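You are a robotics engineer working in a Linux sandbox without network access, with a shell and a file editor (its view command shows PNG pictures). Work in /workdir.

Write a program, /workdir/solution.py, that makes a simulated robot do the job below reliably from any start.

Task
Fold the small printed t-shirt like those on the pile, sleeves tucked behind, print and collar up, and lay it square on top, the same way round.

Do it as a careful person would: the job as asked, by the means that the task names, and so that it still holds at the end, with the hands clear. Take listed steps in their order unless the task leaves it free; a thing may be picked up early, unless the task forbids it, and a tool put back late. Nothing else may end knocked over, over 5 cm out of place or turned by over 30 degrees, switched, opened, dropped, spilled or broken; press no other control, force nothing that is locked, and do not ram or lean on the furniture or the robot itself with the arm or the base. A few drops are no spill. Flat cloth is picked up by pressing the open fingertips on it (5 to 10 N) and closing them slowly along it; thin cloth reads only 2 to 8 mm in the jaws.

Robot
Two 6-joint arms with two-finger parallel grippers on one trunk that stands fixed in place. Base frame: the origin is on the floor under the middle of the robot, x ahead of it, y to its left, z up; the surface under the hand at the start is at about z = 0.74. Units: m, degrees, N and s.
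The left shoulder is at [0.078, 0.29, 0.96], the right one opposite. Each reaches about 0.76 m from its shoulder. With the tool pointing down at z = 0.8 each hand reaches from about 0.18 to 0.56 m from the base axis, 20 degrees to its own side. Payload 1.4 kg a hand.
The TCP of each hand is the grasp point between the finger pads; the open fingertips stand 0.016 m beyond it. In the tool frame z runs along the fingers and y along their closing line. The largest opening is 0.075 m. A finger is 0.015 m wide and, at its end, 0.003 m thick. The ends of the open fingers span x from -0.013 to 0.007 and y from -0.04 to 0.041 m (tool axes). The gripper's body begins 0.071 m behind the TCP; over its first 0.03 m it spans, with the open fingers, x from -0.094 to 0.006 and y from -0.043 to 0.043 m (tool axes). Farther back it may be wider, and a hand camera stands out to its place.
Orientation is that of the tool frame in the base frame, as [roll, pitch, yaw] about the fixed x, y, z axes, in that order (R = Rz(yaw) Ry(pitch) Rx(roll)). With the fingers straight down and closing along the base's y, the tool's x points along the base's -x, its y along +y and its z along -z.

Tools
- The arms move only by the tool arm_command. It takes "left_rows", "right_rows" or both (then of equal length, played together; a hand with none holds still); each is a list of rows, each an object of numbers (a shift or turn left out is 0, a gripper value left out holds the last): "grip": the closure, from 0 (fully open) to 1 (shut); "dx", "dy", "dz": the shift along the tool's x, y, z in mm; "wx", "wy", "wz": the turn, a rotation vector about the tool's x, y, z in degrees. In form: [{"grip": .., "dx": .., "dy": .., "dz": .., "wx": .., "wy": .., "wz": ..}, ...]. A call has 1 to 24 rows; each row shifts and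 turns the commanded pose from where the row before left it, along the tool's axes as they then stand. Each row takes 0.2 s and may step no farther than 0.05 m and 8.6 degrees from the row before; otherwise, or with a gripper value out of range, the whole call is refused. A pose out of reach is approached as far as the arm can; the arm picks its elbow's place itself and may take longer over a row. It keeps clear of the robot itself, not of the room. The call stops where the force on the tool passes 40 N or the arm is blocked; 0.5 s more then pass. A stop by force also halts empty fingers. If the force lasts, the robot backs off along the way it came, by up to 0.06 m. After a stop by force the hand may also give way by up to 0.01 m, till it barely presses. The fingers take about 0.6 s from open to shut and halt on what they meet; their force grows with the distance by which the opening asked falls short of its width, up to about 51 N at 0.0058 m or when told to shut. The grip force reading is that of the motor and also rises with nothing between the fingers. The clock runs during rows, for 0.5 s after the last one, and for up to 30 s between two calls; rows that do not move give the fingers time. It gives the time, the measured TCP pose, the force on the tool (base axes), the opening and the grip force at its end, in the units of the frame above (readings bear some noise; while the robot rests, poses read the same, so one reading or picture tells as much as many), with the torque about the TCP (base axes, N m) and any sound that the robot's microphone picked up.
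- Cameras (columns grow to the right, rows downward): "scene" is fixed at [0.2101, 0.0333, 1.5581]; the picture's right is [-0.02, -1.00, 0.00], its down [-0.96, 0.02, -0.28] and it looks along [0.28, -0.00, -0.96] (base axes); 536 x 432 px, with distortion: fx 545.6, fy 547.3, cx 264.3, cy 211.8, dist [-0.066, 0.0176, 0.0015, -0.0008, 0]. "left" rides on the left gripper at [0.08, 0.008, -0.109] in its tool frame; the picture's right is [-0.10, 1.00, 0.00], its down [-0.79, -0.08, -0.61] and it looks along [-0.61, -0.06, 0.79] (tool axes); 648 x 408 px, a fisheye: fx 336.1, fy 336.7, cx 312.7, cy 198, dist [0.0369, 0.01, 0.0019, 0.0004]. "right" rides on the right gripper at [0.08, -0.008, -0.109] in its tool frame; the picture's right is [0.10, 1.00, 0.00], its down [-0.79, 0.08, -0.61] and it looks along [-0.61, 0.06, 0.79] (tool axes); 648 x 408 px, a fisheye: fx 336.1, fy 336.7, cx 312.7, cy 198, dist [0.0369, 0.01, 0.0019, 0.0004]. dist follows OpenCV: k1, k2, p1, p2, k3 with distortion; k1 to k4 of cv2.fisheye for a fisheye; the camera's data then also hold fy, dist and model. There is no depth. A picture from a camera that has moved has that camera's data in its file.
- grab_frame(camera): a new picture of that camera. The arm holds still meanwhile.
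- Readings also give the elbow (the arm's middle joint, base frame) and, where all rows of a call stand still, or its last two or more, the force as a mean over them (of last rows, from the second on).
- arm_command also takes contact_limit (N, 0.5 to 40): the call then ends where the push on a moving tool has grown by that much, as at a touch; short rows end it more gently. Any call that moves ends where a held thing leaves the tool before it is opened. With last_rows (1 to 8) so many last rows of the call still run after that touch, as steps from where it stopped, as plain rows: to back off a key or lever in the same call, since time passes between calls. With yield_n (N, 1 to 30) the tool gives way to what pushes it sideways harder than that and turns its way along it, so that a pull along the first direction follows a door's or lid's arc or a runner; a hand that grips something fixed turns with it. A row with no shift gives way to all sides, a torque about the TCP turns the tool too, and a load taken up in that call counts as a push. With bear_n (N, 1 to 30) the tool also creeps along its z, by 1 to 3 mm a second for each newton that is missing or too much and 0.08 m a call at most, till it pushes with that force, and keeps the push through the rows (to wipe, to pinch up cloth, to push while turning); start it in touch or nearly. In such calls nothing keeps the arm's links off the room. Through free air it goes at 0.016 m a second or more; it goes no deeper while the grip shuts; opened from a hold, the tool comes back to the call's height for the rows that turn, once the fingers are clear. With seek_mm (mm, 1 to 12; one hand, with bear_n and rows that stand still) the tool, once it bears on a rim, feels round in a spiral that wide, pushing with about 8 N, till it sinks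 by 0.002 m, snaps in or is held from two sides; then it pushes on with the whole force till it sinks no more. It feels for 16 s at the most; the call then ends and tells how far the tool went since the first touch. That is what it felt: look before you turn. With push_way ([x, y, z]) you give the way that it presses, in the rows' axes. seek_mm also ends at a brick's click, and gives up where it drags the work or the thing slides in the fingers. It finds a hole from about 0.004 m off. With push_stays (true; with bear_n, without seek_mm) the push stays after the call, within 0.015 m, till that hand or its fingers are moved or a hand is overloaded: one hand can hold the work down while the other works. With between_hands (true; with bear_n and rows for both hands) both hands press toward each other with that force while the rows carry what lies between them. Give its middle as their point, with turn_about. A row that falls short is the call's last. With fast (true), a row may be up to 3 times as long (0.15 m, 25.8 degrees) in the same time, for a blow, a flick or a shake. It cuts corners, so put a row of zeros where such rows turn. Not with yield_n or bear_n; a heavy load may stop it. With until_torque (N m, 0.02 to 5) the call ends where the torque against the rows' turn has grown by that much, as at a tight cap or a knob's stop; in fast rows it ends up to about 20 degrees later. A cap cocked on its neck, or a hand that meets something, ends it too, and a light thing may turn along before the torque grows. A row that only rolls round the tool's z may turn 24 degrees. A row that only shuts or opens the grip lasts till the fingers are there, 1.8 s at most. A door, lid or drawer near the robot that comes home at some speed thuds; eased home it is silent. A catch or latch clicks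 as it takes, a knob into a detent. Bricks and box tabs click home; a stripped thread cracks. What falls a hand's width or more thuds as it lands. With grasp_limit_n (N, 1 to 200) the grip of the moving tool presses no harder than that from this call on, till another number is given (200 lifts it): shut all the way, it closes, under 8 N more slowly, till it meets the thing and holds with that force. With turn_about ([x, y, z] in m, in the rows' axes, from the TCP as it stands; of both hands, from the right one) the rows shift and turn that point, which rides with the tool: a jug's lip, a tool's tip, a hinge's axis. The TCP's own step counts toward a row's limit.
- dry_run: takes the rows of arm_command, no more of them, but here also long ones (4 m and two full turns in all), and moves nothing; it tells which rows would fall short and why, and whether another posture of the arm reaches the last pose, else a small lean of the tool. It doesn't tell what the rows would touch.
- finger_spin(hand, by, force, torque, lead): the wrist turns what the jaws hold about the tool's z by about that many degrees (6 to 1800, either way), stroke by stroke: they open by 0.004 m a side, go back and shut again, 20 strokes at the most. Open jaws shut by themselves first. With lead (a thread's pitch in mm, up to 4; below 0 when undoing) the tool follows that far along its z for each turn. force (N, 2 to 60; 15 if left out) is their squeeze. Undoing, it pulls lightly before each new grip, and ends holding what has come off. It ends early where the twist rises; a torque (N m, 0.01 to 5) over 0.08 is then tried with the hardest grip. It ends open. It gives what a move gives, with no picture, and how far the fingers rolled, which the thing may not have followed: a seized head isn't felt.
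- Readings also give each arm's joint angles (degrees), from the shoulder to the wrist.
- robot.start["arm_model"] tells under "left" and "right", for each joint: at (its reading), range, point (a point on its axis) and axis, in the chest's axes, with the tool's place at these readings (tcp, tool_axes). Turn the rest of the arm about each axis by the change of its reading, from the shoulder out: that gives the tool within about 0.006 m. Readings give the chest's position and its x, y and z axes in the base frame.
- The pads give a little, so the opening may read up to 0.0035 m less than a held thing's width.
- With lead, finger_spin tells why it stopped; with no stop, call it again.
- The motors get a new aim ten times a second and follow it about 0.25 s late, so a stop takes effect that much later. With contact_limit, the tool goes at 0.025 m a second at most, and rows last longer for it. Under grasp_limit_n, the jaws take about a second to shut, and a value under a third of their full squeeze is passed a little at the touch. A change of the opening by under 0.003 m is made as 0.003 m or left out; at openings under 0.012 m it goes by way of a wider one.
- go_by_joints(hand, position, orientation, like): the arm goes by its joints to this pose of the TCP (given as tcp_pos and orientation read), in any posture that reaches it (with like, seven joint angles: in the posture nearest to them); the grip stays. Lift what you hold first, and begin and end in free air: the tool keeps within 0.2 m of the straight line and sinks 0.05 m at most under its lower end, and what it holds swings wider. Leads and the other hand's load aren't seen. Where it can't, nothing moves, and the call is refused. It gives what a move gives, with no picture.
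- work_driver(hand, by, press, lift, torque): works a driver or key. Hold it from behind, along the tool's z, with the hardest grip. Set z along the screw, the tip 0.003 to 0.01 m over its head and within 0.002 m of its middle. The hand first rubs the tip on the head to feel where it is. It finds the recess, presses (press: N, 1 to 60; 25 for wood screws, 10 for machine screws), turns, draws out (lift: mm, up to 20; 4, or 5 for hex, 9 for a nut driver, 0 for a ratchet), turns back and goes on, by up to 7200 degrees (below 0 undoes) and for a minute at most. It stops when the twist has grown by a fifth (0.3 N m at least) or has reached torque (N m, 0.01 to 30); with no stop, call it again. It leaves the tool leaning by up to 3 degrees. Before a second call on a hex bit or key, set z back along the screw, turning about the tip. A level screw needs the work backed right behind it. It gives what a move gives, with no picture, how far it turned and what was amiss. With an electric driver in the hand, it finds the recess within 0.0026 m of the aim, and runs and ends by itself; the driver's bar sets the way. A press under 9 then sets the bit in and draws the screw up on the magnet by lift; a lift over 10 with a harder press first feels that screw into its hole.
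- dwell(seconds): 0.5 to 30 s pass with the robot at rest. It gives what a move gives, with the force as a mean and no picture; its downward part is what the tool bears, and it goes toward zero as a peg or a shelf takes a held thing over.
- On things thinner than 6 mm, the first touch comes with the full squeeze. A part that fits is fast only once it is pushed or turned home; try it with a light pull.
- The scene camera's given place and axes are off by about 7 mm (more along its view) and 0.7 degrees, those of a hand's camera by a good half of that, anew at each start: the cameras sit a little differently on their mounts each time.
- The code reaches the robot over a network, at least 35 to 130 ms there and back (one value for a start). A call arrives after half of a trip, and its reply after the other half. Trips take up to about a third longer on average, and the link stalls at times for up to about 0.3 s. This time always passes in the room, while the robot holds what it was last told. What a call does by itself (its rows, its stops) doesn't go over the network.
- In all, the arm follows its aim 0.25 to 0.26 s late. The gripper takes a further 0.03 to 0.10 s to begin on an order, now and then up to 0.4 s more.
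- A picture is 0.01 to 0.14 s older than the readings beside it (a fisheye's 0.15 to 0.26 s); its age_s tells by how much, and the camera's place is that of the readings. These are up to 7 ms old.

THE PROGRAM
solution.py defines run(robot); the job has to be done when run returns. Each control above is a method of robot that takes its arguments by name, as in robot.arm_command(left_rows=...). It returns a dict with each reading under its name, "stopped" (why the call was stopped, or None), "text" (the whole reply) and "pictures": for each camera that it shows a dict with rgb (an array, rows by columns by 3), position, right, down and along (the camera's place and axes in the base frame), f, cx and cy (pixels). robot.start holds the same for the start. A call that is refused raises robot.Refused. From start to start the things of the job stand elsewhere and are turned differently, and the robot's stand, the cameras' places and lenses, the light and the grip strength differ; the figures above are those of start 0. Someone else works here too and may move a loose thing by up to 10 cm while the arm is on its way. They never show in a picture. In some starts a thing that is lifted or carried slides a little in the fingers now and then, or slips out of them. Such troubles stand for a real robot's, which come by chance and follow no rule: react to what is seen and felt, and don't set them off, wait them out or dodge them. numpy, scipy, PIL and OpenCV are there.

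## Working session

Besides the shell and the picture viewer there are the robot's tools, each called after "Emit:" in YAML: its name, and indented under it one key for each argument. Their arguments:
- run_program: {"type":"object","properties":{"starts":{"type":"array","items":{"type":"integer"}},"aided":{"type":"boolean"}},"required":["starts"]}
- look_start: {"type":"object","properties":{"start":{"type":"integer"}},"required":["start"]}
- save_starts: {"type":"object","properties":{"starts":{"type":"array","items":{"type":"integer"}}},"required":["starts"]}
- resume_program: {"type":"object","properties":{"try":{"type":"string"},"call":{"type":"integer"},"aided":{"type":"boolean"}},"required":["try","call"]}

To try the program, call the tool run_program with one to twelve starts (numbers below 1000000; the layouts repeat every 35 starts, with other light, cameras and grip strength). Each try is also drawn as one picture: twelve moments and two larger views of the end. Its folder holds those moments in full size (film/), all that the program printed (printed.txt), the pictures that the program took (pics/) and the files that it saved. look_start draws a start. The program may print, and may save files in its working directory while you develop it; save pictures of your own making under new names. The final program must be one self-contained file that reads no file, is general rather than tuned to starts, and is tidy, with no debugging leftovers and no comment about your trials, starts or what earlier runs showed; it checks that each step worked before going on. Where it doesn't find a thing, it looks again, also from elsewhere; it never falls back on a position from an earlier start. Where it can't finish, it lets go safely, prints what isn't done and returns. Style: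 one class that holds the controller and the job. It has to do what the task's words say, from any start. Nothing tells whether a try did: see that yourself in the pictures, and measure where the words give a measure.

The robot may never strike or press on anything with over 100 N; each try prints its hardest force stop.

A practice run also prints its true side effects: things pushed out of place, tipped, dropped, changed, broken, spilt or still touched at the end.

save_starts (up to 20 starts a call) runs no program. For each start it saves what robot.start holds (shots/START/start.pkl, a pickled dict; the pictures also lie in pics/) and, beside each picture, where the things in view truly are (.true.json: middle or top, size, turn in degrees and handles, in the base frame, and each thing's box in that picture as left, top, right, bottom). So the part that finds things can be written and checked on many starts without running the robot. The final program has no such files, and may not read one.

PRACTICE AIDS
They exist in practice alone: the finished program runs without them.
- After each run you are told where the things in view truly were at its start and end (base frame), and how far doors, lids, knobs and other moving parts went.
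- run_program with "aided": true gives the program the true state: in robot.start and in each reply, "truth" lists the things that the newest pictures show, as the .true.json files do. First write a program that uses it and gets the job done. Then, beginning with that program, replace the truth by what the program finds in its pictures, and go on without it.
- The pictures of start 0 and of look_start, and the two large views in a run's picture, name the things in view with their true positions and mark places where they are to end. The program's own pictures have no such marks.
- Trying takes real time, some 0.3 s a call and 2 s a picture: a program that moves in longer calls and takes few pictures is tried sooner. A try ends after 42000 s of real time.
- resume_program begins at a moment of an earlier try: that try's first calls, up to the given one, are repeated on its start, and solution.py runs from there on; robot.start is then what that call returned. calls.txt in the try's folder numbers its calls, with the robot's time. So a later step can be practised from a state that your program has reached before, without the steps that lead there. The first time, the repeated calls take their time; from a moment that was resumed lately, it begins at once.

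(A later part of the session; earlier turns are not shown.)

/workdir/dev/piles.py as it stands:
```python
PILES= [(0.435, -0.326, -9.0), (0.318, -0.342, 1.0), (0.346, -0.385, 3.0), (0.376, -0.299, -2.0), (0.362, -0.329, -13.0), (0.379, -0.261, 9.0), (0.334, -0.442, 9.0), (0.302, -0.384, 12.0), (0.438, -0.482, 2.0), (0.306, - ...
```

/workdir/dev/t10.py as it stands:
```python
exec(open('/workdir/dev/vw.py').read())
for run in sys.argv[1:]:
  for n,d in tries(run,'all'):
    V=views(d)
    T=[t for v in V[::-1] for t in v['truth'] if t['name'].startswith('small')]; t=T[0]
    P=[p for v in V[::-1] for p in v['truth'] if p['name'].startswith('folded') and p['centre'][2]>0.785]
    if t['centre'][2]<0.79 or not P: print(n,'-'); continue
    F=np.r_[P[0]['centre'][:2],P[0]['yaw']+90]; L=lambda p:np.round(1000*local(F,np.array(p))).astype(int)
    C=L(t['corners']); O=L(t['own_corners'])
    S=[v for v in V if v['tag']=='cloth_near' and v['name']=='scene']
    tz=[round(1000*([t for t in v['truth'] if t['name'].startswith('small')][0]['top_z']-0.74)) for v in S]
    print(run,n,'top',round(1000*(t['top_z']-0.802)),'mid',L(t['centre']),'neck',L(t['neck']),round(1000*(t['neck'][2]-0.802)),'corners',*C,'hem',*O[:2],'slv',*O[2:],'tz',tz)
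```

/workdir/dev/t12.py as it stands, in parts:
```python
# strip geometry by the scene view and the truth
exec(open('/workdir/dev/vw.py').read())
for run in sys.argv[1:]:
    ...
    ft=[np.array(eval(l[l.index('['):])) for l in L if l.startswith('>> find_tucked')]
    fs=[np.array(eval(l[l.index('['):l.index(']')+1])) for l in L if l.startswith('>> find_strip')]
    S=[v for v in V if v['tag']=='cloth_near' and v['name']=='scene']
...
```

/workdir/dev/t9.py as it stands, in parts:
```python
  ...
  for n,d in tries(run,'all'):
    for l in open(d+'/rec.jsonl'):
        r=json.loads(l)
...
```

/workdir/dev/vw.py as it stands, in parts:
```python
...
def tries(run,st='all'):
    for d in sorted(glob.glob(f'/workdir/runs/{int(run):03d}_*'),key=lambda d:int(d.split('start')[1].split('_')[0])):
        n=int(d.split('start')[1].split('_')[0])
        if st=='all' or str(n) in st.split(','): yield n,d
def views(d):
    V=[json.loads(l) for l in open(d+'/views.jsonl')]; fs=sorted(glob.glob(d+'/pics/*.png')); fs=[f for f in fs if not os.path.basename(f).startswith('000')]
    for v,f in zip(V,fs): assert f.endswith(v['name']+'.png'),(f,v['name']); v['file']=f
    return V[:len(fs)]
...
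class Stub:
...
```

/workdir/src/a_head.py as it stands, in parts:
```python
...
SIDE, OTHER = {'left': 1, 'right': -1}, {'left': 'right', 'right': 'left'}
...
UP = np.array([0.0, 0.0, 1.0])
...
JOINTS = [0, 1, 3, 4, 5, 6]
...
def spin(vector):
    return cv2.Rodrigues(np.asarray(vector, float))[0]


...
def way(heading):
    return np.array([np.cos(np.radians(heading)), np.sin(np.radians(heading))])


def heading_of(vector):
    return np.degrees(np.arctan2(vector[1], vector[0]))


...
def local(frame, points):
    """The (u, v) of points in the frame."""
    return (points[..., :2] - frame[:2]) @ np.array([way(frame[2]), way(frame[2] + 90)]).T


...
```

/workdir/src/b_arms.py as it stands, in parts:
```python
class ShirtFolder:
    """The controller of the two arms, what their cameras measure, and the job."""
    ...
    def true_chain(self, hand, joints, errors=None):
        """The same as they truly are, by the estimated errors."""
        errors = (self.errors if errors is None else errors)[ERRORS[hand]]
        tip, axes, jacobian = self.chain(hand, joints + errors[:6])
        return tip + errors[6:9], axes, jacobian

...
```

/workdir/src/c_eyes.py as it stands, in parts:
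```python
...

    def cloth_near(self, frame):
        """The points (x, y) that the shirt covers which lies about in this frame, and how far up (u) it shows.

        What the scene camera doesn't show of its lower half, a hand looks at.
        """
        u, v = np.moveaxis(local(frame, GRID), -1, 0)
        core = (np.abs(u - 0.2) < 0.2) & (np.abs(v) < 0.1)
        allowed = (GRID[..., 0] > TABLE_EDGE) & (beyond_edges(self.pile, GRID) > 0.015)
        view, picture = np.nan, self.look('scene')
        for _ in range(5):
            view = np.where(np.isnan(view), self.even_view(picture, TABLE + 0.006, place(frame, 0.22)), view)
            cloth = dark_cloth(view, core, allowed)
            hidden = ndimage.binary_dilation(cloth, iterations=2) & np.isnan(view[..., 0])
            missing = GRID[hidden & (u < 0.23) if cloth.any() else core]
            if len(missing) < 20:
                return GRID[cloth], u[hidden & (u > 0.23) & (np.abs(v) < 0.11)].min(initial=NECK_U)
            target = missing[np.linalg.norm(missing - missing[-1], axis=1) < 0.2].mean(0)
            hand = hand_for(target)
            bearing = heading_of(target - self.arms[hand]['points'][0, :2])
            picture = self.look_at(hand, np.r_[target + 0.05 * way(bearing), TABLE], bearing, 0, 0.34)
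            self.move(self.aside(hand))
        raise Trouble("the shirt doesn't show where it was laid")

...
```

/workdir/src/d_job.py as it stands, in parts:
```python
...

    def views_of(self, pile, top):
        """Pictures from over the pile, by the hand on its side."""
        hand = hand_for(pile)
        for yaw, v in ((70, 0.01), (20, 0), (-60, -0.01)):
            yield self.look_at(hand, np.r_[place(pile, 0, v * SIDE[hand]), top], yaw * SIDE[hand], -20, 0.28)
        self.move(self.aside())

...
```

```bash
cd /workdir; for d in runs/021_start*; do echo -n "${d#*start}: "; grep TOP $d/log.txt | awk '{printf "%s/%s ",$3,$4}'; done; echo; python3 dev/t10.py 021;  python3 dev/ev.py 021 all f | cut -c1-250
```

```text
16: 50/20 38/16 17: 46/19 36/14 19: 50/19 40/15 22: 47/19 42/15 24: 43/17 38/14 27: 47/18 38/15 30: 42/17 35/13 31: 43/18 39/15 57: 53/21 43/15 6: 42/16 34/13 7: 44/18 36/14 8: 44/17 34/13 
021 6 top 35 mid [-15   6] neck [ 96 -15] 2 corners [-115   89] [-123  -74] [  68 -106] [96 95] hem [61 42] [ 75 -56] slv [35  3] [57 32] tz [24, 24, 29, 29]
021 7 top 36 mid [-12   7] neck [97 15] 3 corners [-107   90] [-108  -78] [ 93 -75] [ 90 106] hem [88 27] [ 75 -56] slv [33 -1] [47 28] tz [26, 26, 28, 28]
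021 8 top 35 mid [-15   3] neck [100 -28] 2 corners [-109   88] [-117  -74] [  88 -112] [77 99] hem [66 39] [60  0] slv [55 19] [31 16] tz [27, 27, 30, 30]
021 16 top 38 mid [-10   5] neck [81 10] 2 corners [-100  -83] [ 98 -61] [ 92 106] [-106   85] hem [54 18] [ 63 -55] slv [31 -7] [57 -5] tz [29, 29, 28, 28]
021 17 top 36 mid [-12   7] neck [95  1] 2 corners [-109   85] [-114  -69] [ 76 -96] [ 82 116] hem [59 37] [ 78 -42] slv [22  9] [57 27] tz [23, 23, 28, 28]
021 19 top 40 mid [-18   3] neck [99  6] 13 corners [-108  -78] [ 98 -66] [ 90 102] [-108   83] hem [63 -6] [ 63 -58] slv [26 14] [47  7] tz [23, 23, 29, 29]
021 22 top 42 mid [-18   9] neck [ 84 -25] 9 corners [-112  -77] [ 85 -90] [96 76] [-98  90] hem [33 25] [70 -3] slv [15  0] [28 20] tz [28, 28, 31, 31]
021 24 top 38 mid [-19  -1] neck [95 -8] 2 corners [-113  -81] [ 81 -94] [94 88] [-110   84] hem [55 32] [ 75 -50] slv [ 13 -28] [35 14] tz [27, 27, 28, 28]
021 27 top 38 mid [-7 -4] neck [102 -12] 2 corners [-111  -76] [  84 -106] [108  85] [-102   78] hem [67 21] [ 82 -56] slv [ 32 -17] [35  0] tz [24, 24, 28, 28]
021 30 top 35 mid [-14   2] neck [103 -13] 2 corners [-105   79] [-117  -74] [  83 -102] [98 94] hem [50  9] [ 73 -67] slv [35 -2] [ 66 -21] tz [33, 33, 24, 24]
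021 31 top 39 mid [-6  2] neck [ 88 -14] 2 corners [-97  87] [-99 -82] [ 99 -81] [ 95 100] hem [70 -5] [ 87 -30] slv [15 12] [84 -9] tz [25, 25, 25, 25]
021 57 top 43 mid [-18   7] neck [96 -8] 14 corners [-102  -84] [ 92 -78] [73 97] [-104   82] hem [67 35] [67  9] slv [18 -4] [33 16] tz [19, 19, 33, 33]
6 {PAT_LEVEL:0.018,PAT_FORCE:2} 2.9/75.1 2.9/2.6 3.8/3.5 5.2/5.5 ['[176,176,177,176,171,168]'] ['[-0.0011,-0.0034,-12.601,0.0053]', '[-0.0011,-0.0035,-12.8857,0.0053]', '[-0.0,0.0037,-13.2521,0.011]'] []
7 {} 3.5/75.1 3.5/3.0 3.0/3.5 5.7/5.7 ['[178,174,176,175,170,169]'] ['[-0.0001,0.0119,-3.3312,0.002]'] ["! left hand OOR: row 16 (row 16: the arm would meet the robot's body; short by 0.005 m and 2.0 degrees)"]
8 {} -/2.9 3.4/2.9 3.8/2.9 4.6/5.7 ['[173,175,178,180,179,172]'] ['[-0.0023,-0.023,-10.5507,0.005]', '[0.0006,-0.0231,-9.3279,0.0051]', '[0.0034,-0.0185,-10.9976,0.0086]'] []
16 {PAT_LEVEL:0.018,PAT_FORCE:2} 2.9/- 2.9/2.7 3.4/3.2 5.1/5.3 ['[180,177,180,180,179,170]'] ['[0.0058,0.0148,-2.3152,0.0056]', '[0.0054,0.0161,-2.1418,0.0059]', '[0.0071,0.0229,-3.7595,0.0124]'] []
17 {} 3.4/3.0 3.0/3.4 5.3/6.1 ['[178,176,176,175,171,172]'] ['[-0.0056,0.003,-4.4418,0.0076]'] []
19 {PAT_LEVEL:0.018,PAT_FORCE:2} 2.8/- 2.8/2.6 3.2/3.2 6.0/5.6 ['[170,171,177,176,175,175]'] ['[-0.0009,0.0016,-4.4286,0.0054]', '[-0.0007,0.0032,-4.2406,0.004]', '[0.0064,0.0076,-5.5385,0.0043]'] []
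22 {} 2.9/74.9 2.9/2.9 3.8/2.2 5.4/5.8 ['[162,166,167,173,175,175]'] ['[-0.0014,-0.012,-17.4571,0.003]', '[0.0011,-0.0115,-16.9658,0.001]', '[0.0068,-0.0077,-18.2999,0.0024]'] []
24 {PAT_LEVEL:0.018,PAT_FORCE:2} 2.8/- 2.8/3.1 3.1/3.1 5.0/5.3 ['[174,175,176,175,171,168]'] ['[-0.0023,-0.0051,-1.7691,0.0]'] []
27 {PAT_LEVEL:0.018,PAT_FORCE:2} 2.9/- 2.9/2.9 3.6/3.2 5.1/5.9 ['[174,172,173,173,172,171]'] ['[0.0082,-0.0084,-9.4445,0.0024]'] []
30 {} 3.0/- 3.0/3.6 4.8/3.3 4.8/5.4 ['[162,162,168,171,170,174]'] ['[0.0022,-0.005,-14.3435,0.0065]'] []
31 {PAT_LEVEL:0.018,PAT_FORCE:2} 3.1/- 3.0/2.9 2.9/3.1 5.3/5.9 ['[173,171,172,170,173,167]'] ['[0.0074,-0.0108,-11.3046,0.0]'] []
57 {} 3.0/- 2.9/3.4 3.0/2.7 5.4/5.4 ['[171,170,172,174,171,171]'] ['[-0.0004,-0.0102,-6.5312,0.0]', '[0.0016,-0.0083,-5.876,0.0]', '[0.007,-0.0046,-6.5773,0.0042]'] []
```

View /workdir/dev/sheet.png

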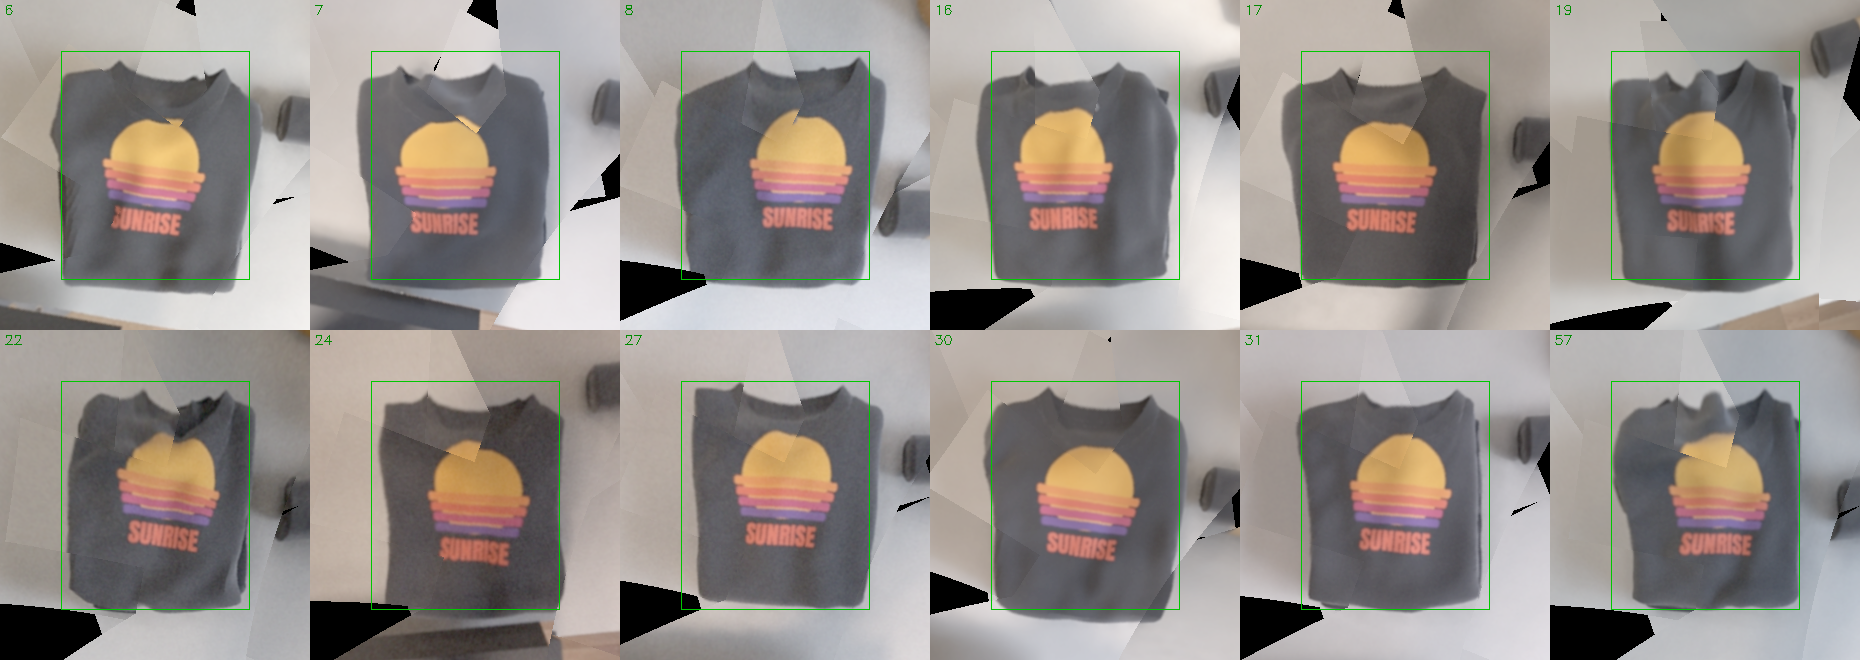

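```bash
cd /workdir; cat > dev/t13.py <<'E'
# hands during the last fold, in the pile's frame
exec(open('/workdir/dev/vw.py').read())
for run in sys.argv[1:]:
  for n,d in tries(run,'all'):
    V=views(d); L=open(d+'/log.txt').read().split('\n'); J=ShirtFolder(Stub(n))
    R=[json.loads(l) for l in open(d+'/rec.jsonl')]; k=[i for i,r in enumerate(R) if r['tag']=='lay_on']
    if len(k)<3: continue
    J.errors=np.array([v for v in V if v['tag']=='cloth_near'][-1]['errors'])
    P=[np.array(eval(l[l.index('['):l.index(']')+1])) for l in L if l.startswith('>> find_pile')][-1]
    S=[np.array(eval(l[l.index('['):l.index(']')+1])) for l in L if l.startswith('>> find_strip')][-1]
    c=[i for i,r in enumerate(R) if r['tag']=='close'][-1]
    t=[t for v in V[::-1] for t in v['truth'] if t['name'].startswith('small')][0]
    o=f"{run} {n:3d} P{P[0]:.2f} {P[1]:.2f} {P[2]:3.0f} nz{1000*(t['neck'][2]-0.802):3.0f}"
    for i,F in ((c,S),(k[-2],P),(k[-1],P)):
        tips=[];oo=''
        for h in SIDE:
            tip,ax,_=J.true_chain(h,np.radians(np.array(R[i][h]['q'])[JOINTS])); tips.append(tip); A=spin(-UP*np.radians(F[2]))@ax
            y=A[:,1]*np.sign(A[0,1]); oo+=' %s(t%2.0f y%3.0f p%3.0f)'%(h[0],np.degrees(np.arctan2(abs(A[1,2]),-A[2,2])),heading_of(y),np.degrees(np.arcsin(y[2])))
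        dd=tips[0]-tips[1]; o+=' |%3.0f %3.0f'%(1000*np.linalg.norm(dd[:2]),heading_of(dd)-F[2]-90)+oo
    print(o)
E
python3 dev/t13.py 018 021
```

```text
018   0 P0.44 -0.26  -8 nz 12 | 99   1 l(t40 y  1 p -0) r(t22 y -1 p  0) | 94   1 l(t89 y 20 p  9) r(t55 y-15 p 11) | 97  -4 l(t72 y  1 p  2) r(t52 y  0 p  1)
018   8 P0.43 -0.32   5 nz  2 |100  -0 l(t40 y  1 p -0) r(t23 y -1 p -0) | 91  -0 l(t83 y  9 p  4) r(t52 y-24 p 19) | 96  -0 l(t71 y  1 p -0) r(t39 y-15 p -6)
018   9 P0.31 -0.30   4 nz  2 | 97  -1 l(t40 y  1 p -0) r(t22 y -1 p -0) | 97   0 l(t71 y -0 p  0) r(t44 y-20 p 14) | 96   1 l(t62 y -4 p -6) r(t32 y-17 p-11)
018  10 P0.36 -0.34  -2 nz  3 | 92  -0 l(t41 y  1 p -0) r(t23 y -1 p  0) | 98  -2 l(t84 y 11 p  4) r(t46 y-21 p 16) |100  -4 l(t72 y  2 p  1) r(t35 y-17 p -9)
018  11 P0.34 -0.36  -0 nz  2 | 96  -1 l(t39 y  1 p -0) r(t22 y -1 p -0) | 97   1 l(t82 y  8 p  3) r(t44 y-22 p 19) | 97  -0 l(t72 y  2 p  0) r(t35 y-18 p-12)
018  13 P0.37 -0.33  11 nz  2 | 97   1 l(t41 y  1 p -0) r(t22 y -1 p -0) | 97   1 l(t76 y  2 p  2) r(t43 y-20 p 24) | 98   3 l(t72 y  1 p  0) r(t33 y-22 p-14)
018  15 P0.31 -0.38  -4 nz  2 | 99   2 l(t40 y  1 p -1) r(t22 y -1 p -0) | 97   2 l(t86 y 10 p  5) r(t43 y-19 p 23) | 98  -0 l(t71 y -8 p -1) r(t31 y-22 p-14)
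018  19 P0.41 -0.27 -14 nz 18 | 98   2 l(t40 y  1 p -1) r(t22 y -1 p -0) | 91  -1 l(t87 y 16 p  8) r(t54 y-12 p  8) | 96  -1 l(t71 y  0 p  2) r(t52 y  0 p  1)
018  20 P0.44 -0.29  -2 nz  2 | 98   1 l(t40 y  1 p -0) r(t22 y -1 p -0) | 93   2 l(t90 y 19 p  7) r(t55 y-20 p 16) | 98  -0 l(t71 y  2 p  1) r(t46 y -7 p -0)
018  21 P0.30 -0.36   2 nz 14 | 97   1 l(t40 y  1 p -0) r(t22 y -1 p -0) | 94   3 l(t76 y  2 p  2) r(t41 y-21 p 21) | 97   1 l(t61 y -4 p -6) r(t30 y-24 p-18)
018  23 P0.33 -0.36  -7 nz  2 | 95  -2 l(t40 y  1 p  0) r(t22 y -1 p -0) | 94   2 l(t85 y 11 p  5) r(t49 y-22 p 18) | 95  -4 l(t72 y  2 p  1) r(t36 y-16 p -8)
021   6 P0.32 -0.40  12 nz  2 | 98   3 l(t40 y  1 p -1) r(t22 y -1 p -0) | 96   5 l(t79 y  2 p  1) r(t33 y-27 p 25) | 90  -1 l(t61 y -8 p -6) r(t39 y-28 p-29)
021   7 P0.30 -0.38  13 nz  3 | 97  -1 l(t41 y  1 p -1) r(t22 y -1 p -0) | 96   6 l(t70 y -0 p -1) r(t32 y-25 p 23) | 91  -0 l(t62 y-13 p -3) r(t42 y-25 p-33)
021   8 P0.42 -0.32   4 nz  2 | 98  -1 l(t40 y  1 p -1) r(t22 y -1 p -1) | 88   2 l(t85 y  9 p  4) r(t52 y-24 p 19) | 96  -1 l(t71 y  1 p  0) r(t40 y-15 p -7)
021  16 P0.35 -0.33  -8 nz  2 | 97   1 l(t40 y  1 p -1) r(t22 y -1 p -0) | 88   0 l(t89 y 15 p  7) r(t51 y-19 p 15) | 94  -2 l(t72 y  1 p  2) r(t39 y-13 p -6)
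021  17 P0.41 -0.33   5 nz  2 |100   2 l(t40 y  1 p -1) r(t22 y -1 p -0) | 93   1 l(t86 y 10 p  4) r(t49 y-24 p 19) | 97  -1 l(t72 y  1 p  1) r(t37 y-17 p -9)
021  19 P0.41 -0.27 -15 nz 13 | 96   3 l(t40 y  1 p -2) r(t22 y -1 p -0) | 90   1 l(t88 y 18 p  8) r(t54 y-11 p  8) | 94  -1 l(t71 y  0 p  2) r(t52 y  1 p  2)
021  22 P0.47 -0.24  -2 nz  9 | 96   4 l(t40 y  1 p -1) r(t22 y -1 p  0) | 92   6 l(t90 y 18 p  8) r(t62 y-21 p 20) | 95  -7 l(t72 y  1 p  2) r(t52 y  0 p  1)
021  24 P0.30 -0.38  -4 nz  2 | 97   4 l(t40 y  1 p -1) r(t22 y -1 p  0) | 91   5 l(t82 y  7 p  4) r(t44 y-25 p 19) | 93  -0 l(t71 y-13 p -2) r(t34 y-20 p-15)
021  27 P0.37 -0.33   4 nz  2 | 97   2 l(t40 y  1 p -1) r(t22 y -1 p -0) | 93   1 l(t79 y  4 p  2) r(t49 y-24 p 19) | 95  -0 l(t72 y  1 p  1) r(t37 y-16 p -9)
021  30 P0.37 -0.39  12 nz  2 | 98   1 l(t40 y  1 p -1) r(t22 y -1 p -0) | 97   3 l(t85 y  6 p  2) r(t38 y-24 p 30) | 88  -3 l(t73 y  1 p  0) r(t36 y-27 p-21)
021  31 P0.39 -0.32  -1 nz  2 | 98   3 l(t40 y  1 p -1) r(t22 y -1 p -0) | 90   2 l(t87 y 11 p  6) r(t50 y-22 p 16) | 94  -1 l(t72 y  1 p  2) r(t39 y-13 p -6)
021  57 P0.47 -0.24  -2 nz 14 | 96   4 l(t40 y  1 p -1) r(t22 y -1 p  0) | 89   5 l(t90 y 18 p  9) r(t62 y-21 p 19) | 94  -4 l(t71 y  1 p  2) r(t53 y  1 p  1)
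```

View /workdir/runs/021_start57/film.png

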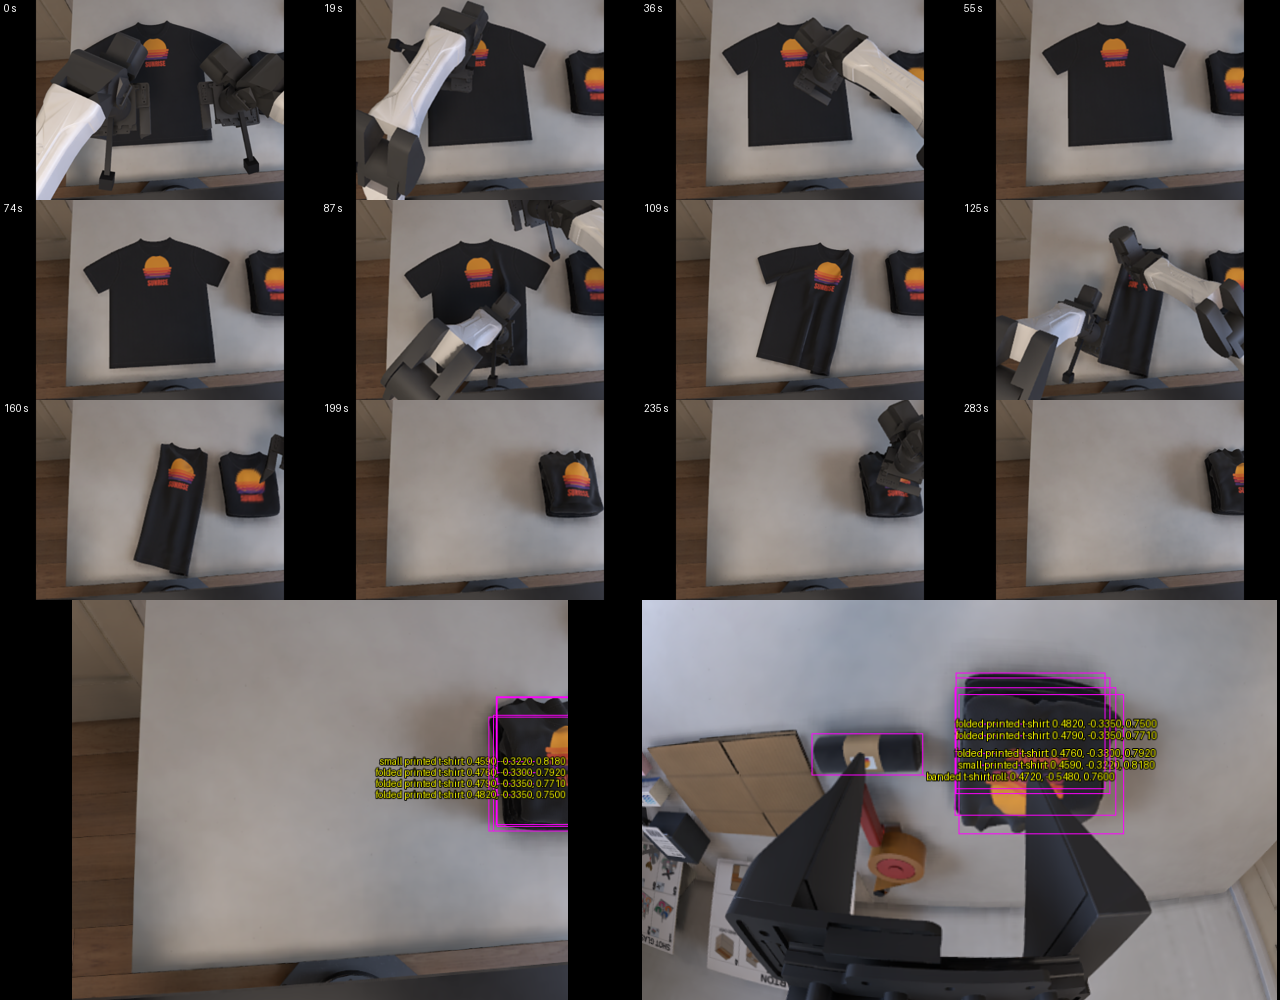

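```bash
cd /workdir; cat > dev/t13.py <<'E'
# crease direction (outward) held by each hand during the last fold: forward yaw and rise, in the pile's frame
exec(open('/workdir/dev/vw.py').read())
rows=[]
for run in sys.argv[1:]:
  for n,d in tries(run,'all'):
    V=views(d); L=open(d+'/log.txt').read().split('\n'); J=ShirtFolder(Stub(n))
    R=[json.loads(l) for l in open(d+'/rec.jsonl')]; k=[i for i,r in enumerate(R) if r['tag']=='lay_on']
    if len(k)<3: continue
    J.errors=np.array([v for v in V if v['tag']=='cloth_near'][-1]['errors'])
    P=[np.array(eval(l[l.index('['):l.index(']')+1])) for l in L if l.startswith('>> find_pile')][-1]
    S=[np.array(eval(l[l.index('['):l.index(']')+1])) for l in L if l.startswith('>> find_strip')][-1]
    c=[i for i,r in enumerate(R) if r['tag']=='close'][-1]
    T=[t for v in V if v['tag'] in('views_of','topz') for t in v['truth'] if t['name'].startswith('small') and t['centre'][2]>0.8]; t=T[0]
    ax=lambda i,h:J.true_chain(h,np.radians(np.array(R[i][h]['q'])[JOINTS]))[1]
    C=local(P,np.array(t['corners'])); far=C[C[:,0]>0]; vals=[]
    for i in k[-2:]:
        for h,s in SIDE.items():
            e=spin(-UP*np.radians(P[2]))@ax(i,h)@ax(c,h).T@np.r_[s*way(S[2]+90),0]
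            vals+=[np.degrees(np.arctan2(e[0],abs(e[1]))),np.degrees(np.arcsin(e[2]))]
    rows.append([int(run),n,np.sign(S[2]),1000*(t['neck'][2]-0.802),1000*(t['top_z']-0.802),1000*far[:,1].max(),1000*far[:,1].min(),1000*local(P,np.array(t['neck']))[1]]+vals)
rows=np.array(rows); print('run n mode neckz top left right neckv | far: Lyaw Lrise Ryaw Rrise | land ...')
for r in rows[np.argsort(rows[:,8]+rows[:,10])]: print(*['%4.0f'%x for x in r])
X=np.c_[rows[:,3:8],rows[:,5]-rows[:,6]]
print(np.round(np.corrcoef(X.T,np.c_[rows[:,8:],rows[:,2]].T)[:6,6:],2))
E
python3 dev/t13.py 018 019 021
```

```text
run n mode neckz top left right neckv | far: Lyaw Lrise Ryaw Rrise | land ...
  19    4   -1    8   43  103  -62   -9  -10  -50   -8  -31    1  -32   -8  -21
  19    6   -1    2   39   92 -100  -24   -1  -38  -17  -17    6  -20  -30   -6
  21    6   -1    2   42   94 -104  -15   -0  -39  -18  -17    6  -21  -31   -6
  19   25    1    6   45   96  -92    7   -6  -48  -11  -26   -0  -32  -18  -13
  18   10    1    3   41   93  -90    6   -6  -44  -11  -25   -0  -31  -18  -11
  18   20    1    2   43  100  -96   12   -9  -50   -7  -33    0  -32   -6  -24
  21   24   -1    2   43   95  -86   -1   -3  -42  -14  -25   13  -31  -21   -9
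  19   24   -1    2   46  111  -82   -9   -3  -43  -13  -26   12  -31  -21   -9
  21    7   -1    2   44   92  -84    4    1  -29  -17  -15   12  -22  -29   -8
  19   14    1    2   43   93 -105    3   -4  -45  -12  -27   -0  -31  -21  -15
  19   29   -1    5   44   98  -75    4   -6  -47  -10  -26    2  -32  -15  -10
  18    8    1    2   51   77 -113  -11   -4  -43  -11  -31    0  -31  -17  -17
  18   23    1    2   42  114 -103   11   -5  -44  -10  -29    0  -32  -16  -14
  21   17   -1    2   46  110  -96    0   -4  -45  -12  -29    0  -32  -18  -15
  18   11    1    2   45   94  -88  -12   -3  -42  -12  -24    0  -32  -19  -10
  21   16   -1    2   50   98  -66    5   -6  -48   -9  -30    1  -31  -13  -17
  18    0   -1   13   45   93  -83  -12   -9  -48   -6  -34    1  -32    3  -31
  21   30   -1    2   42   92 -101  -14   -3  -45  -12  -19   -0  -32  -29   -7
  21   31   -1    2   43   98  -80  -16   -4  -46  -11  -30    1  -32  -14  -17
  21    8    1    2   44   96 -112  -29   -3  -45  -11  -32   -0  -31  -16  -18
  19    1   -1    2   45  100  -90   -7   -1  -36  -13  -25   11  -32  -22   -8
  21   27   -1    2   47   85  -99   -9   -2  -39  -12  -29    0  -32  -17  -15
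  19   26   -1    2   37  127  -62   25   -3  -41  -10  -19   -1  -21  -23   -5
  21   19   -1   19   50  100  -71    7   -8  -47   -4  -33    2  -31    3  -31
  18   19   -1   18   55   99  -69    7   -7  -46   -5  -32    2  -31    3  -31
  18   21   -1   14   41   99  -85  -13   -0  -36  -12  -21    3  -21  -24   -4
  18   15   -1    2   42   96  -68   -2   -4  -45   -8  -22    8  -31  -22   -7
  19    3   -1    2   46  112  -82    3   -2  -39   -9  -30    1  -32  -11  -18
  18    9   -1    2   40  102  -79    0    1  -30  -12  -24    2  -21  -17   -8
  21   57   -1   19   53  100  -68   -8   -7  -49   -3  -38    2  -31    3  -31
  21   22   -1    2   47   82  -89  -17   -7  -49   -2  -38    1  -31    3  -31
  18   13   -1    2   37  114  -93   -5   -0  -36   -8  -22    0  -31  -23   -9
  19   32   -1    8   40   91  -84  -16   -0  -34   -7  -20    3  -21  -21   -8
  19   34   -1    2   38  101  -96  -10    0  -33   -6  -20    4  -21  -21   -8
[[-0.41 -0.27  0.53 -0.38 -0.12 -0.02  0.62 -0.58 -0.22]
 [-0.49 -0.49  0.32 -0.68 -0.06 -0.51  0.64 -0.7   0.02]
 [ 0.05  0.08  0.07  0.12 -0.05  0.07 -0.06  0.17 -0.19]
 [-0.32 -0.17  0.42 -0.15  0.08 -0.    0.4  -0.23 -0.53]
 [-0.28 -0.12  0.14 -0.04 -0.14 -0.11  0.15 -0.05  0.13]
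 [ 0.36  0.23 -0.38  0.24 -0.12  0.05 -0.45  0.35  0.4 ]]
```

```bash
cd /workdir && ls src dev && wc -l src/* && cat src/a*.py
```

```text
dev:
base.py
build.sh
cal0.py
cal1.py
cal2.py
cal3.py
cal4.py
cal5.py
cal6.py
coll.pkl
coll.py
coll2.py
devsub.py
ed.py
ev.py
fake.py
fake_more.py
fric.py
geo.py
kin.py
lay.py
m_a.png
m_b.png
m_c.png
mont.py
mont2.py
multi.py
novars.py
off.py
p1.py
p10.py
p2.py
p3.py
p4.py
p5.py
p6.py
p7.py
p8.py
p9.py
piles.py
s1.png
s2.png
sheet.png
sheet.py
steps.py
stiff.py
summ.py
t1.py
t10.py
t11.py
t12.py
t13.py
t2.py
t3.py
t4.py
t5.py
t6.py
t7.py
t8.py
t9.py
t_right_a.png
t_right_b.png
t_right_c.png
t_scene_a.png
t_scene_b.png
t_scene_c.png
tops.py
tr.py
tr2.py
v1.py
v2.py
v3.py
v4.py
v5.py
vw.py

src:
a_head.py
b_arms.py
c_eyes.py
d_job.py
z_run.py
  245 src/a_head.py
  191 src/b_arms.py
  142 src/c_eyes.py
  368 src/d_job.py
    4 src/z_run.py
  950 total
"""Folds the small printed t-shirt and lays it on the pile of folded ones.

The shirt stays print up throughout. Both hands pinch it on a fold line, lift it and lay it down
again so that what hangs on the other side ends underneath: first one side, then the other, and
last the lower half, on the pile.

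A frame is (x, y, heading in degrees) on the table. In it, u runs toward the collar and v to the left.
"""
import contextlib
import functools
import itertools
import re

import cv2
import numpy as np
from scipy import ndimage
from scipy.spatial.transform import Rotation

SIDE, OTHER = {'left': 1, 'right': -1}, {'left': 'right', 'right': 'left'}
TABLE, TABLE_EDGE = 0.742, 0.19
UP = np.array([0.0, 0.0, 1.0])

# The arm: joints in use, margins to their ends, friction and play (rad), stiffness (N m / rad).
JOINTS = [0, 1, 3, 4, 5, 6]
MARGIN = np.radians([[5, 5], [8, 8], [21, 6], [9, 9], [6, 6], [6, 6]])
FRICTION = np.radians([0.3, 1.0, 1.0, 1.9, 1.0, 1.3])
PLAY = np.radians([0, 0, 0, 0.35, 0.35, 0.35])
STIFFNESS = np.array([80, 80, 80, 12, 12, 12.0])
EASY_ELBOW = np.radians(38)

# The hand: its largest opening and, in tool axes, its fingertips, camera, line of sight and body's corners.
OPEN = 0.075
TIP = np.array([-0.003, 0, 0.016])
LENS, SIGHT = np.array([0.08, 0, -0.109]), np.array([-0.47, 0, 0.883])
BODY = np.array([(x, side * y, z) for side in (1, -1) for x, y, z in
                 [(0.1, 0.02, -0.12), (0, 0.06, -0.055), (-0.095, 0.058, -0.06), (0, 0.04, -0.14)]])

# The left half of the flat shirt, from the middle of its hem, and of a folded one, from its centre.
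FLAT_HALF = [(0, 0), (0, 0.1665), (0.26, 0.168), (0.249, 0.2045), (0.337, 0.2595), (0.346, 0.2523),
             (0.385, 0.193), (0.406, 0.153), (0.436, 0.0745), (0.441, 0.064), (0.45, 0.054),
             (0.442, 0.041), (0.4345, 0.015), (0.4345, 0)]
FOLDED_HALF = [(-0.113, 0), (-0.11, 0.075), (-0.1, 0.084), (0.08, 0.091), (0.087, 0.087), (0.099, 0.063),
               (0.109, 0.052), (0.1, 0.036), (0.096, 0.012), (0.096, 0)]
HALF_WIDTH, PRINT_U, NECK_U = 0.1665, 0.33, 0.4345
FOLDED_LENGTH, FOLDED_WIDTH, FOLDED_THICKNESS = 0.229, 0.189, 0.021

# How far from the middle the first and the second side are folded under, and how high they are lifted for it.
FOLD_LINES, LIFTS = (0.086, 0.079), (0.19, 0.155)
# Where on these lines the hem and the shoulder are pinched (u), and where the hem is best worked on (x).
HEM_U, SHOULDER_U, HEM_X = 0.022, 0.4, 0.235
# The length from the last fold to the neck, how far from the middle that fold is pinched,
# and the least opening of jaws that hold the tucked side as well.
UPPER_LENGTH, FOLD_PINCH, ALL_LAYERS = 0.228, 0.049, 0.004
# The tilts of the hand next to the pile and of the other one at that pinch, and their roll inward after it.
FOLD_TILTS, FOLD_ROLL = (22, 40), 30
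# How far above the pile's top the folded shirt is patted down, and how hard.
PAT_LEVEL, PAT_FORCE = 0.014, 4
# How far from its base an arm can press on the table, and how far it can carry.
PINCH_REACH, CARRY_REACH = 0.645, 0.745

# The points (x, y) of a view from above, and the brightness that the table is given in it.
CELL = 0.002
GRID = np.dstack(np.meshgrid(np.arange(0.1, 0.9, CELL), np.arange(-0.75, 0.75, CELL), indexing='ij'))
GREY = 150

# The estimated errors, as parts of one vector. A hand's are those of its joints (6), of the arm's
# place (3) and of its camera's mount (6). THING is the frame and height of what is looked at.
SCENE, THING, JITTER = slice(0, 6), slice(6, 10), slice(10, 16)
ERRORS = {'left': slice(16, 31), 'right': slice(31, 46)}


class Trouble(Exception):
    """A step didn't work."""


class Blocked(Trouble):
    """An arm couldn't follow its rows."""


def title(step):
    return step.__name__.replace('_', ' ')


def spin(vector):
    return cv2.Rodrigues(np.asarray(vector, float))[0]


def unspin(matrix):
    return cv2.Rodrigues(matrix)[0].ravel()


def way(heading):
    return np.array([np.cos(np.radians(heading)), np.sin(np.radians(heading))])


def heading_of(vector):
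    return np.degrees(np.arctan2(vector[1], vector[0]))


def place(frame, u, v=0.0):
    """Base x and y of the frame's points (u, v)."""
    return frame[:2] + np.multiply.outer(u, way(frame[2])) + np.multiply.outer(v, way(frame[2] + 90))


def local(frame, points):
    """The (u, v) of points in the frame."""
    return (points[..., :2] - frame[:2]) @ np.array([way(frame[2]), way(frame[2] + 90)]).T


def shifted(frame, u, v=0.0, turn=0.0):
    return np.r_[place(frame, u, v), frame[2] + turn]


def hand_for(point):
    """The hand on that point's side."""
    return 'left' if point[1] > 0 else 'right'


def leaned(axes, heading, degrees):
    """Tool axes with the fingertips swung from straight down toward that heading."""
    return spin(np.r_[way(heading - 90), 0] * np.radians(degrees)) @ axes


def tool(yaw, tilt=0.0):
    """Tool axes for jaws that close across the heading yaw, with the fingers tilted along it."""
    return leaned(spin(UP * np.radians(yaw)) @ np.diag([-1.0, 1, -1]), yaw, tilt)


def whole(half):
    """The closed outline of which the left half is given."""
    return np.vstack([half, np.multiply(half[-2::-1], [1, -1])])


def edge_points(half, spacing=0.006):
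    """Points along an outline and their outward normals."""
    corners, points, normals = whole(half), [], []
    for start, end in zip(corners[:-1], corners[1:]):
        along = end - start
        count = int(np.linalg.norm(along) / spacing)
        points += [start + (k + 0.5) / count * along for k in range(count)]
        normals += [np.array([-along[1], along[0]]) / np.linalg.norm(along)] * count
    return np.array(points), np.array(normals)


def project(picture, points):
    """Pixels of points in the base frame; far outside the picture where the lens doesn't see them."""
    x, y, z = ((points - picture['position']) @ picture[axis] for axis in ('right', 'down', 'along'))
    k = picture['dist']
    if picture['model'] == 'fisheye':
        radius = np.maximum(np.hypot(x, y), 1e-9)
        angle = np.arctan2(radius, z)
        gain = angle * np.polyval([k[3], k[2], k[1], k[0], 1], angle ** 2) / radius
        column, row, seen = x * gain, y * gain, angle < 1.35
    else:
        a, b = x / np.maximum(z, 1e-3), y / np.maximum(z, 1e-3)
        square = a * a + b * b
        gain = np.polyval([k[4], k[1], k[0], 1], square)
        column = a * gain + 2 * k[2] * a * b + k[3] * (square + 2 * a * a)
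        row = b * gain + k[2] * (square + 2 * b * b) + 2 * k[3] * a * b
        seen = square < 1
    pixels = np.stack([picture['f'] * column + picture['cx'], picture['fy'] * row + picture['cy']], -1)
    return np.where(seen[..., None], pixels, -1000.0)


def sample(picture, pixels):
    """The picture's colours at these pixels; NaN outside it and on a hand camera's own open fingers."""
    columns, rows = pixels[..., 0].astype('f4'), pixels[..., 1].astype('f4')
    colours = cv2.remap(picture['smooth'], columns, rows, cv2.INTER_LINEAR, borderValue=[np.nan] * 3)
    if picture['model'] == 'fisheye':
        aside, below = np.abs(columns - picture['cx']), rows - picture['cy']
        colours[(below > 85) | (aside > 58) & (below > np.maximum(1.15 * aside - 185, -55))] = np.nan
    return colours


def top_view(picture, height):
    """The picture's colours at the points of the grid, taken to lie at that height."""
    return sample(picture, project(picture, np.dstack([GRID, np.full(GRID.shape[:2], height)])))


def find_edges(picture, points, normals, reach):
    """Looks across each point's edge, within reach pixels, for a step from dark to light.

    Gives which were found, the direction looked in, and the edge's place along that direction.
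    """
    pixels = project(picture, points)
    along = project(picture, points + 0.002 * np.cross(UP, normals)) - pixels
    across = along[:, ::-1] * [-1, 1] / np.maximum(np.linalg.norm(along, axis=1, keepdims=True), 1e-9)
    offsets = np.arange(-reach - 3, reach + 4.0)
    light = sample(picture, pixels[:, None] + offsets[:, None] * across[:, None]).max(-1)
    steps = np.nan_to_num((light[:, 4:-2] - light[:, 2:-4]) * (light[:, 6:] + 8 > 1.45 * (light[:, :-6] + 8)))
    steps *= 1 - 0.5 * (offsets[3:-3] / reach) ** 2
    best = np.clip(steps.argmax(1), 1, 2 * reach - 1)
    before, peak, after = (steps[np.arange(len(best)), best + k] for k in (-1, 0, 1))
    found = (np.minimum(before, after) > 0) & (peak >= np.maximum(before, after))
    offset = best - reach + 0.5 * (before - after) / np.minimum(before - 2 * peak + after, -1e-6)
    return found & np.isfinite(light[:, reach + 3]), across, (pixels * across).sum(1) + offset


def find_prints(view):
    """The coloured prints on dark cloth that a view from above shows.

    Gives for each its frame (the yellow end is the collar's) and the cloth's brightness.
    """
    def square(side):
        return np.ones((2 * int(side / CELL / 2) + 1,) * 2, 'u1')

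    view = np.nan_to_num(view)
    light = view.max(-1)
    colour = light - view.min(-1)
    vivid = (colour > 0.5 * light) & (colour > 45)
    labels, _ = ndimage.label(cv2.morphologyEx(vivid.astype('u1'), cv2.MORPH_CLOSE, square(0.02)))
    areas, prints = np.bincount(labels.ravel()) * CELL ** 2, []
    for label in np.flatnonzero((areas > 0.002) & (areas < 0.016)):
        blob = labels == label
        inner, outer = (cv2.dilate(blob.astype('u1'), square(side)) for side in (0.02, 0.045))
        rim = (outer > inner) & (light > 0)
        if rim.any() and np.percentile(light[rim], 75) < 0.5 * np.percentile(light[blob], 75):
            warm, yellow = (np.average(GRID[blob], 0, np.maximum(view[blob, k] - view[blob, 2], 1e-3)) for k in (0, 1))
            prints.append((np.r_[warm, heading_of(yellow - warm)], np.median(light[rim])))
    return prints


def nearest_print(view, point):
    """The one of these prints that is nearest to the point, or None if none is near it."""
    prints = [(np.linalg.norm(mark[:2] - point[:2]), mark, level) for mark, level in find_prints(view)]
    distance, mark, level = min(prints, key=lambda found: found[0], default=(np.inf, None, None))
    return (mark, level) if distance < 0.14 else None


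def dark_cloth(view, core, allowed):
    """The allowed cells of an evened view that the dark cloth covers which lies in the core cells."""
    light = view.max(-1)
    seen = light[core & np.isfinite(light)]
    level = np.percentile(seen, 15) if len(seen) else GREY
    labels, _ = ndimage.label(ndimage.binary_opening((light < 0.65 * level + 0.3 * GREY) & allowed, iterations=2))
    if level > GREY / 2 or not labels[core].any():
        return np.zeros_like(core)
    return labels == np.bincount(labels[core & (labels > 0)]).argmax()


def beyond_edges(frame, points):
    """How far points lie outside a folded shirt with this frame."""
    return (np.abs(local(frame, points)) - [FOLDED_LENGTH / 2, FOLDED_WIDTH / 2]).max(-1)
```

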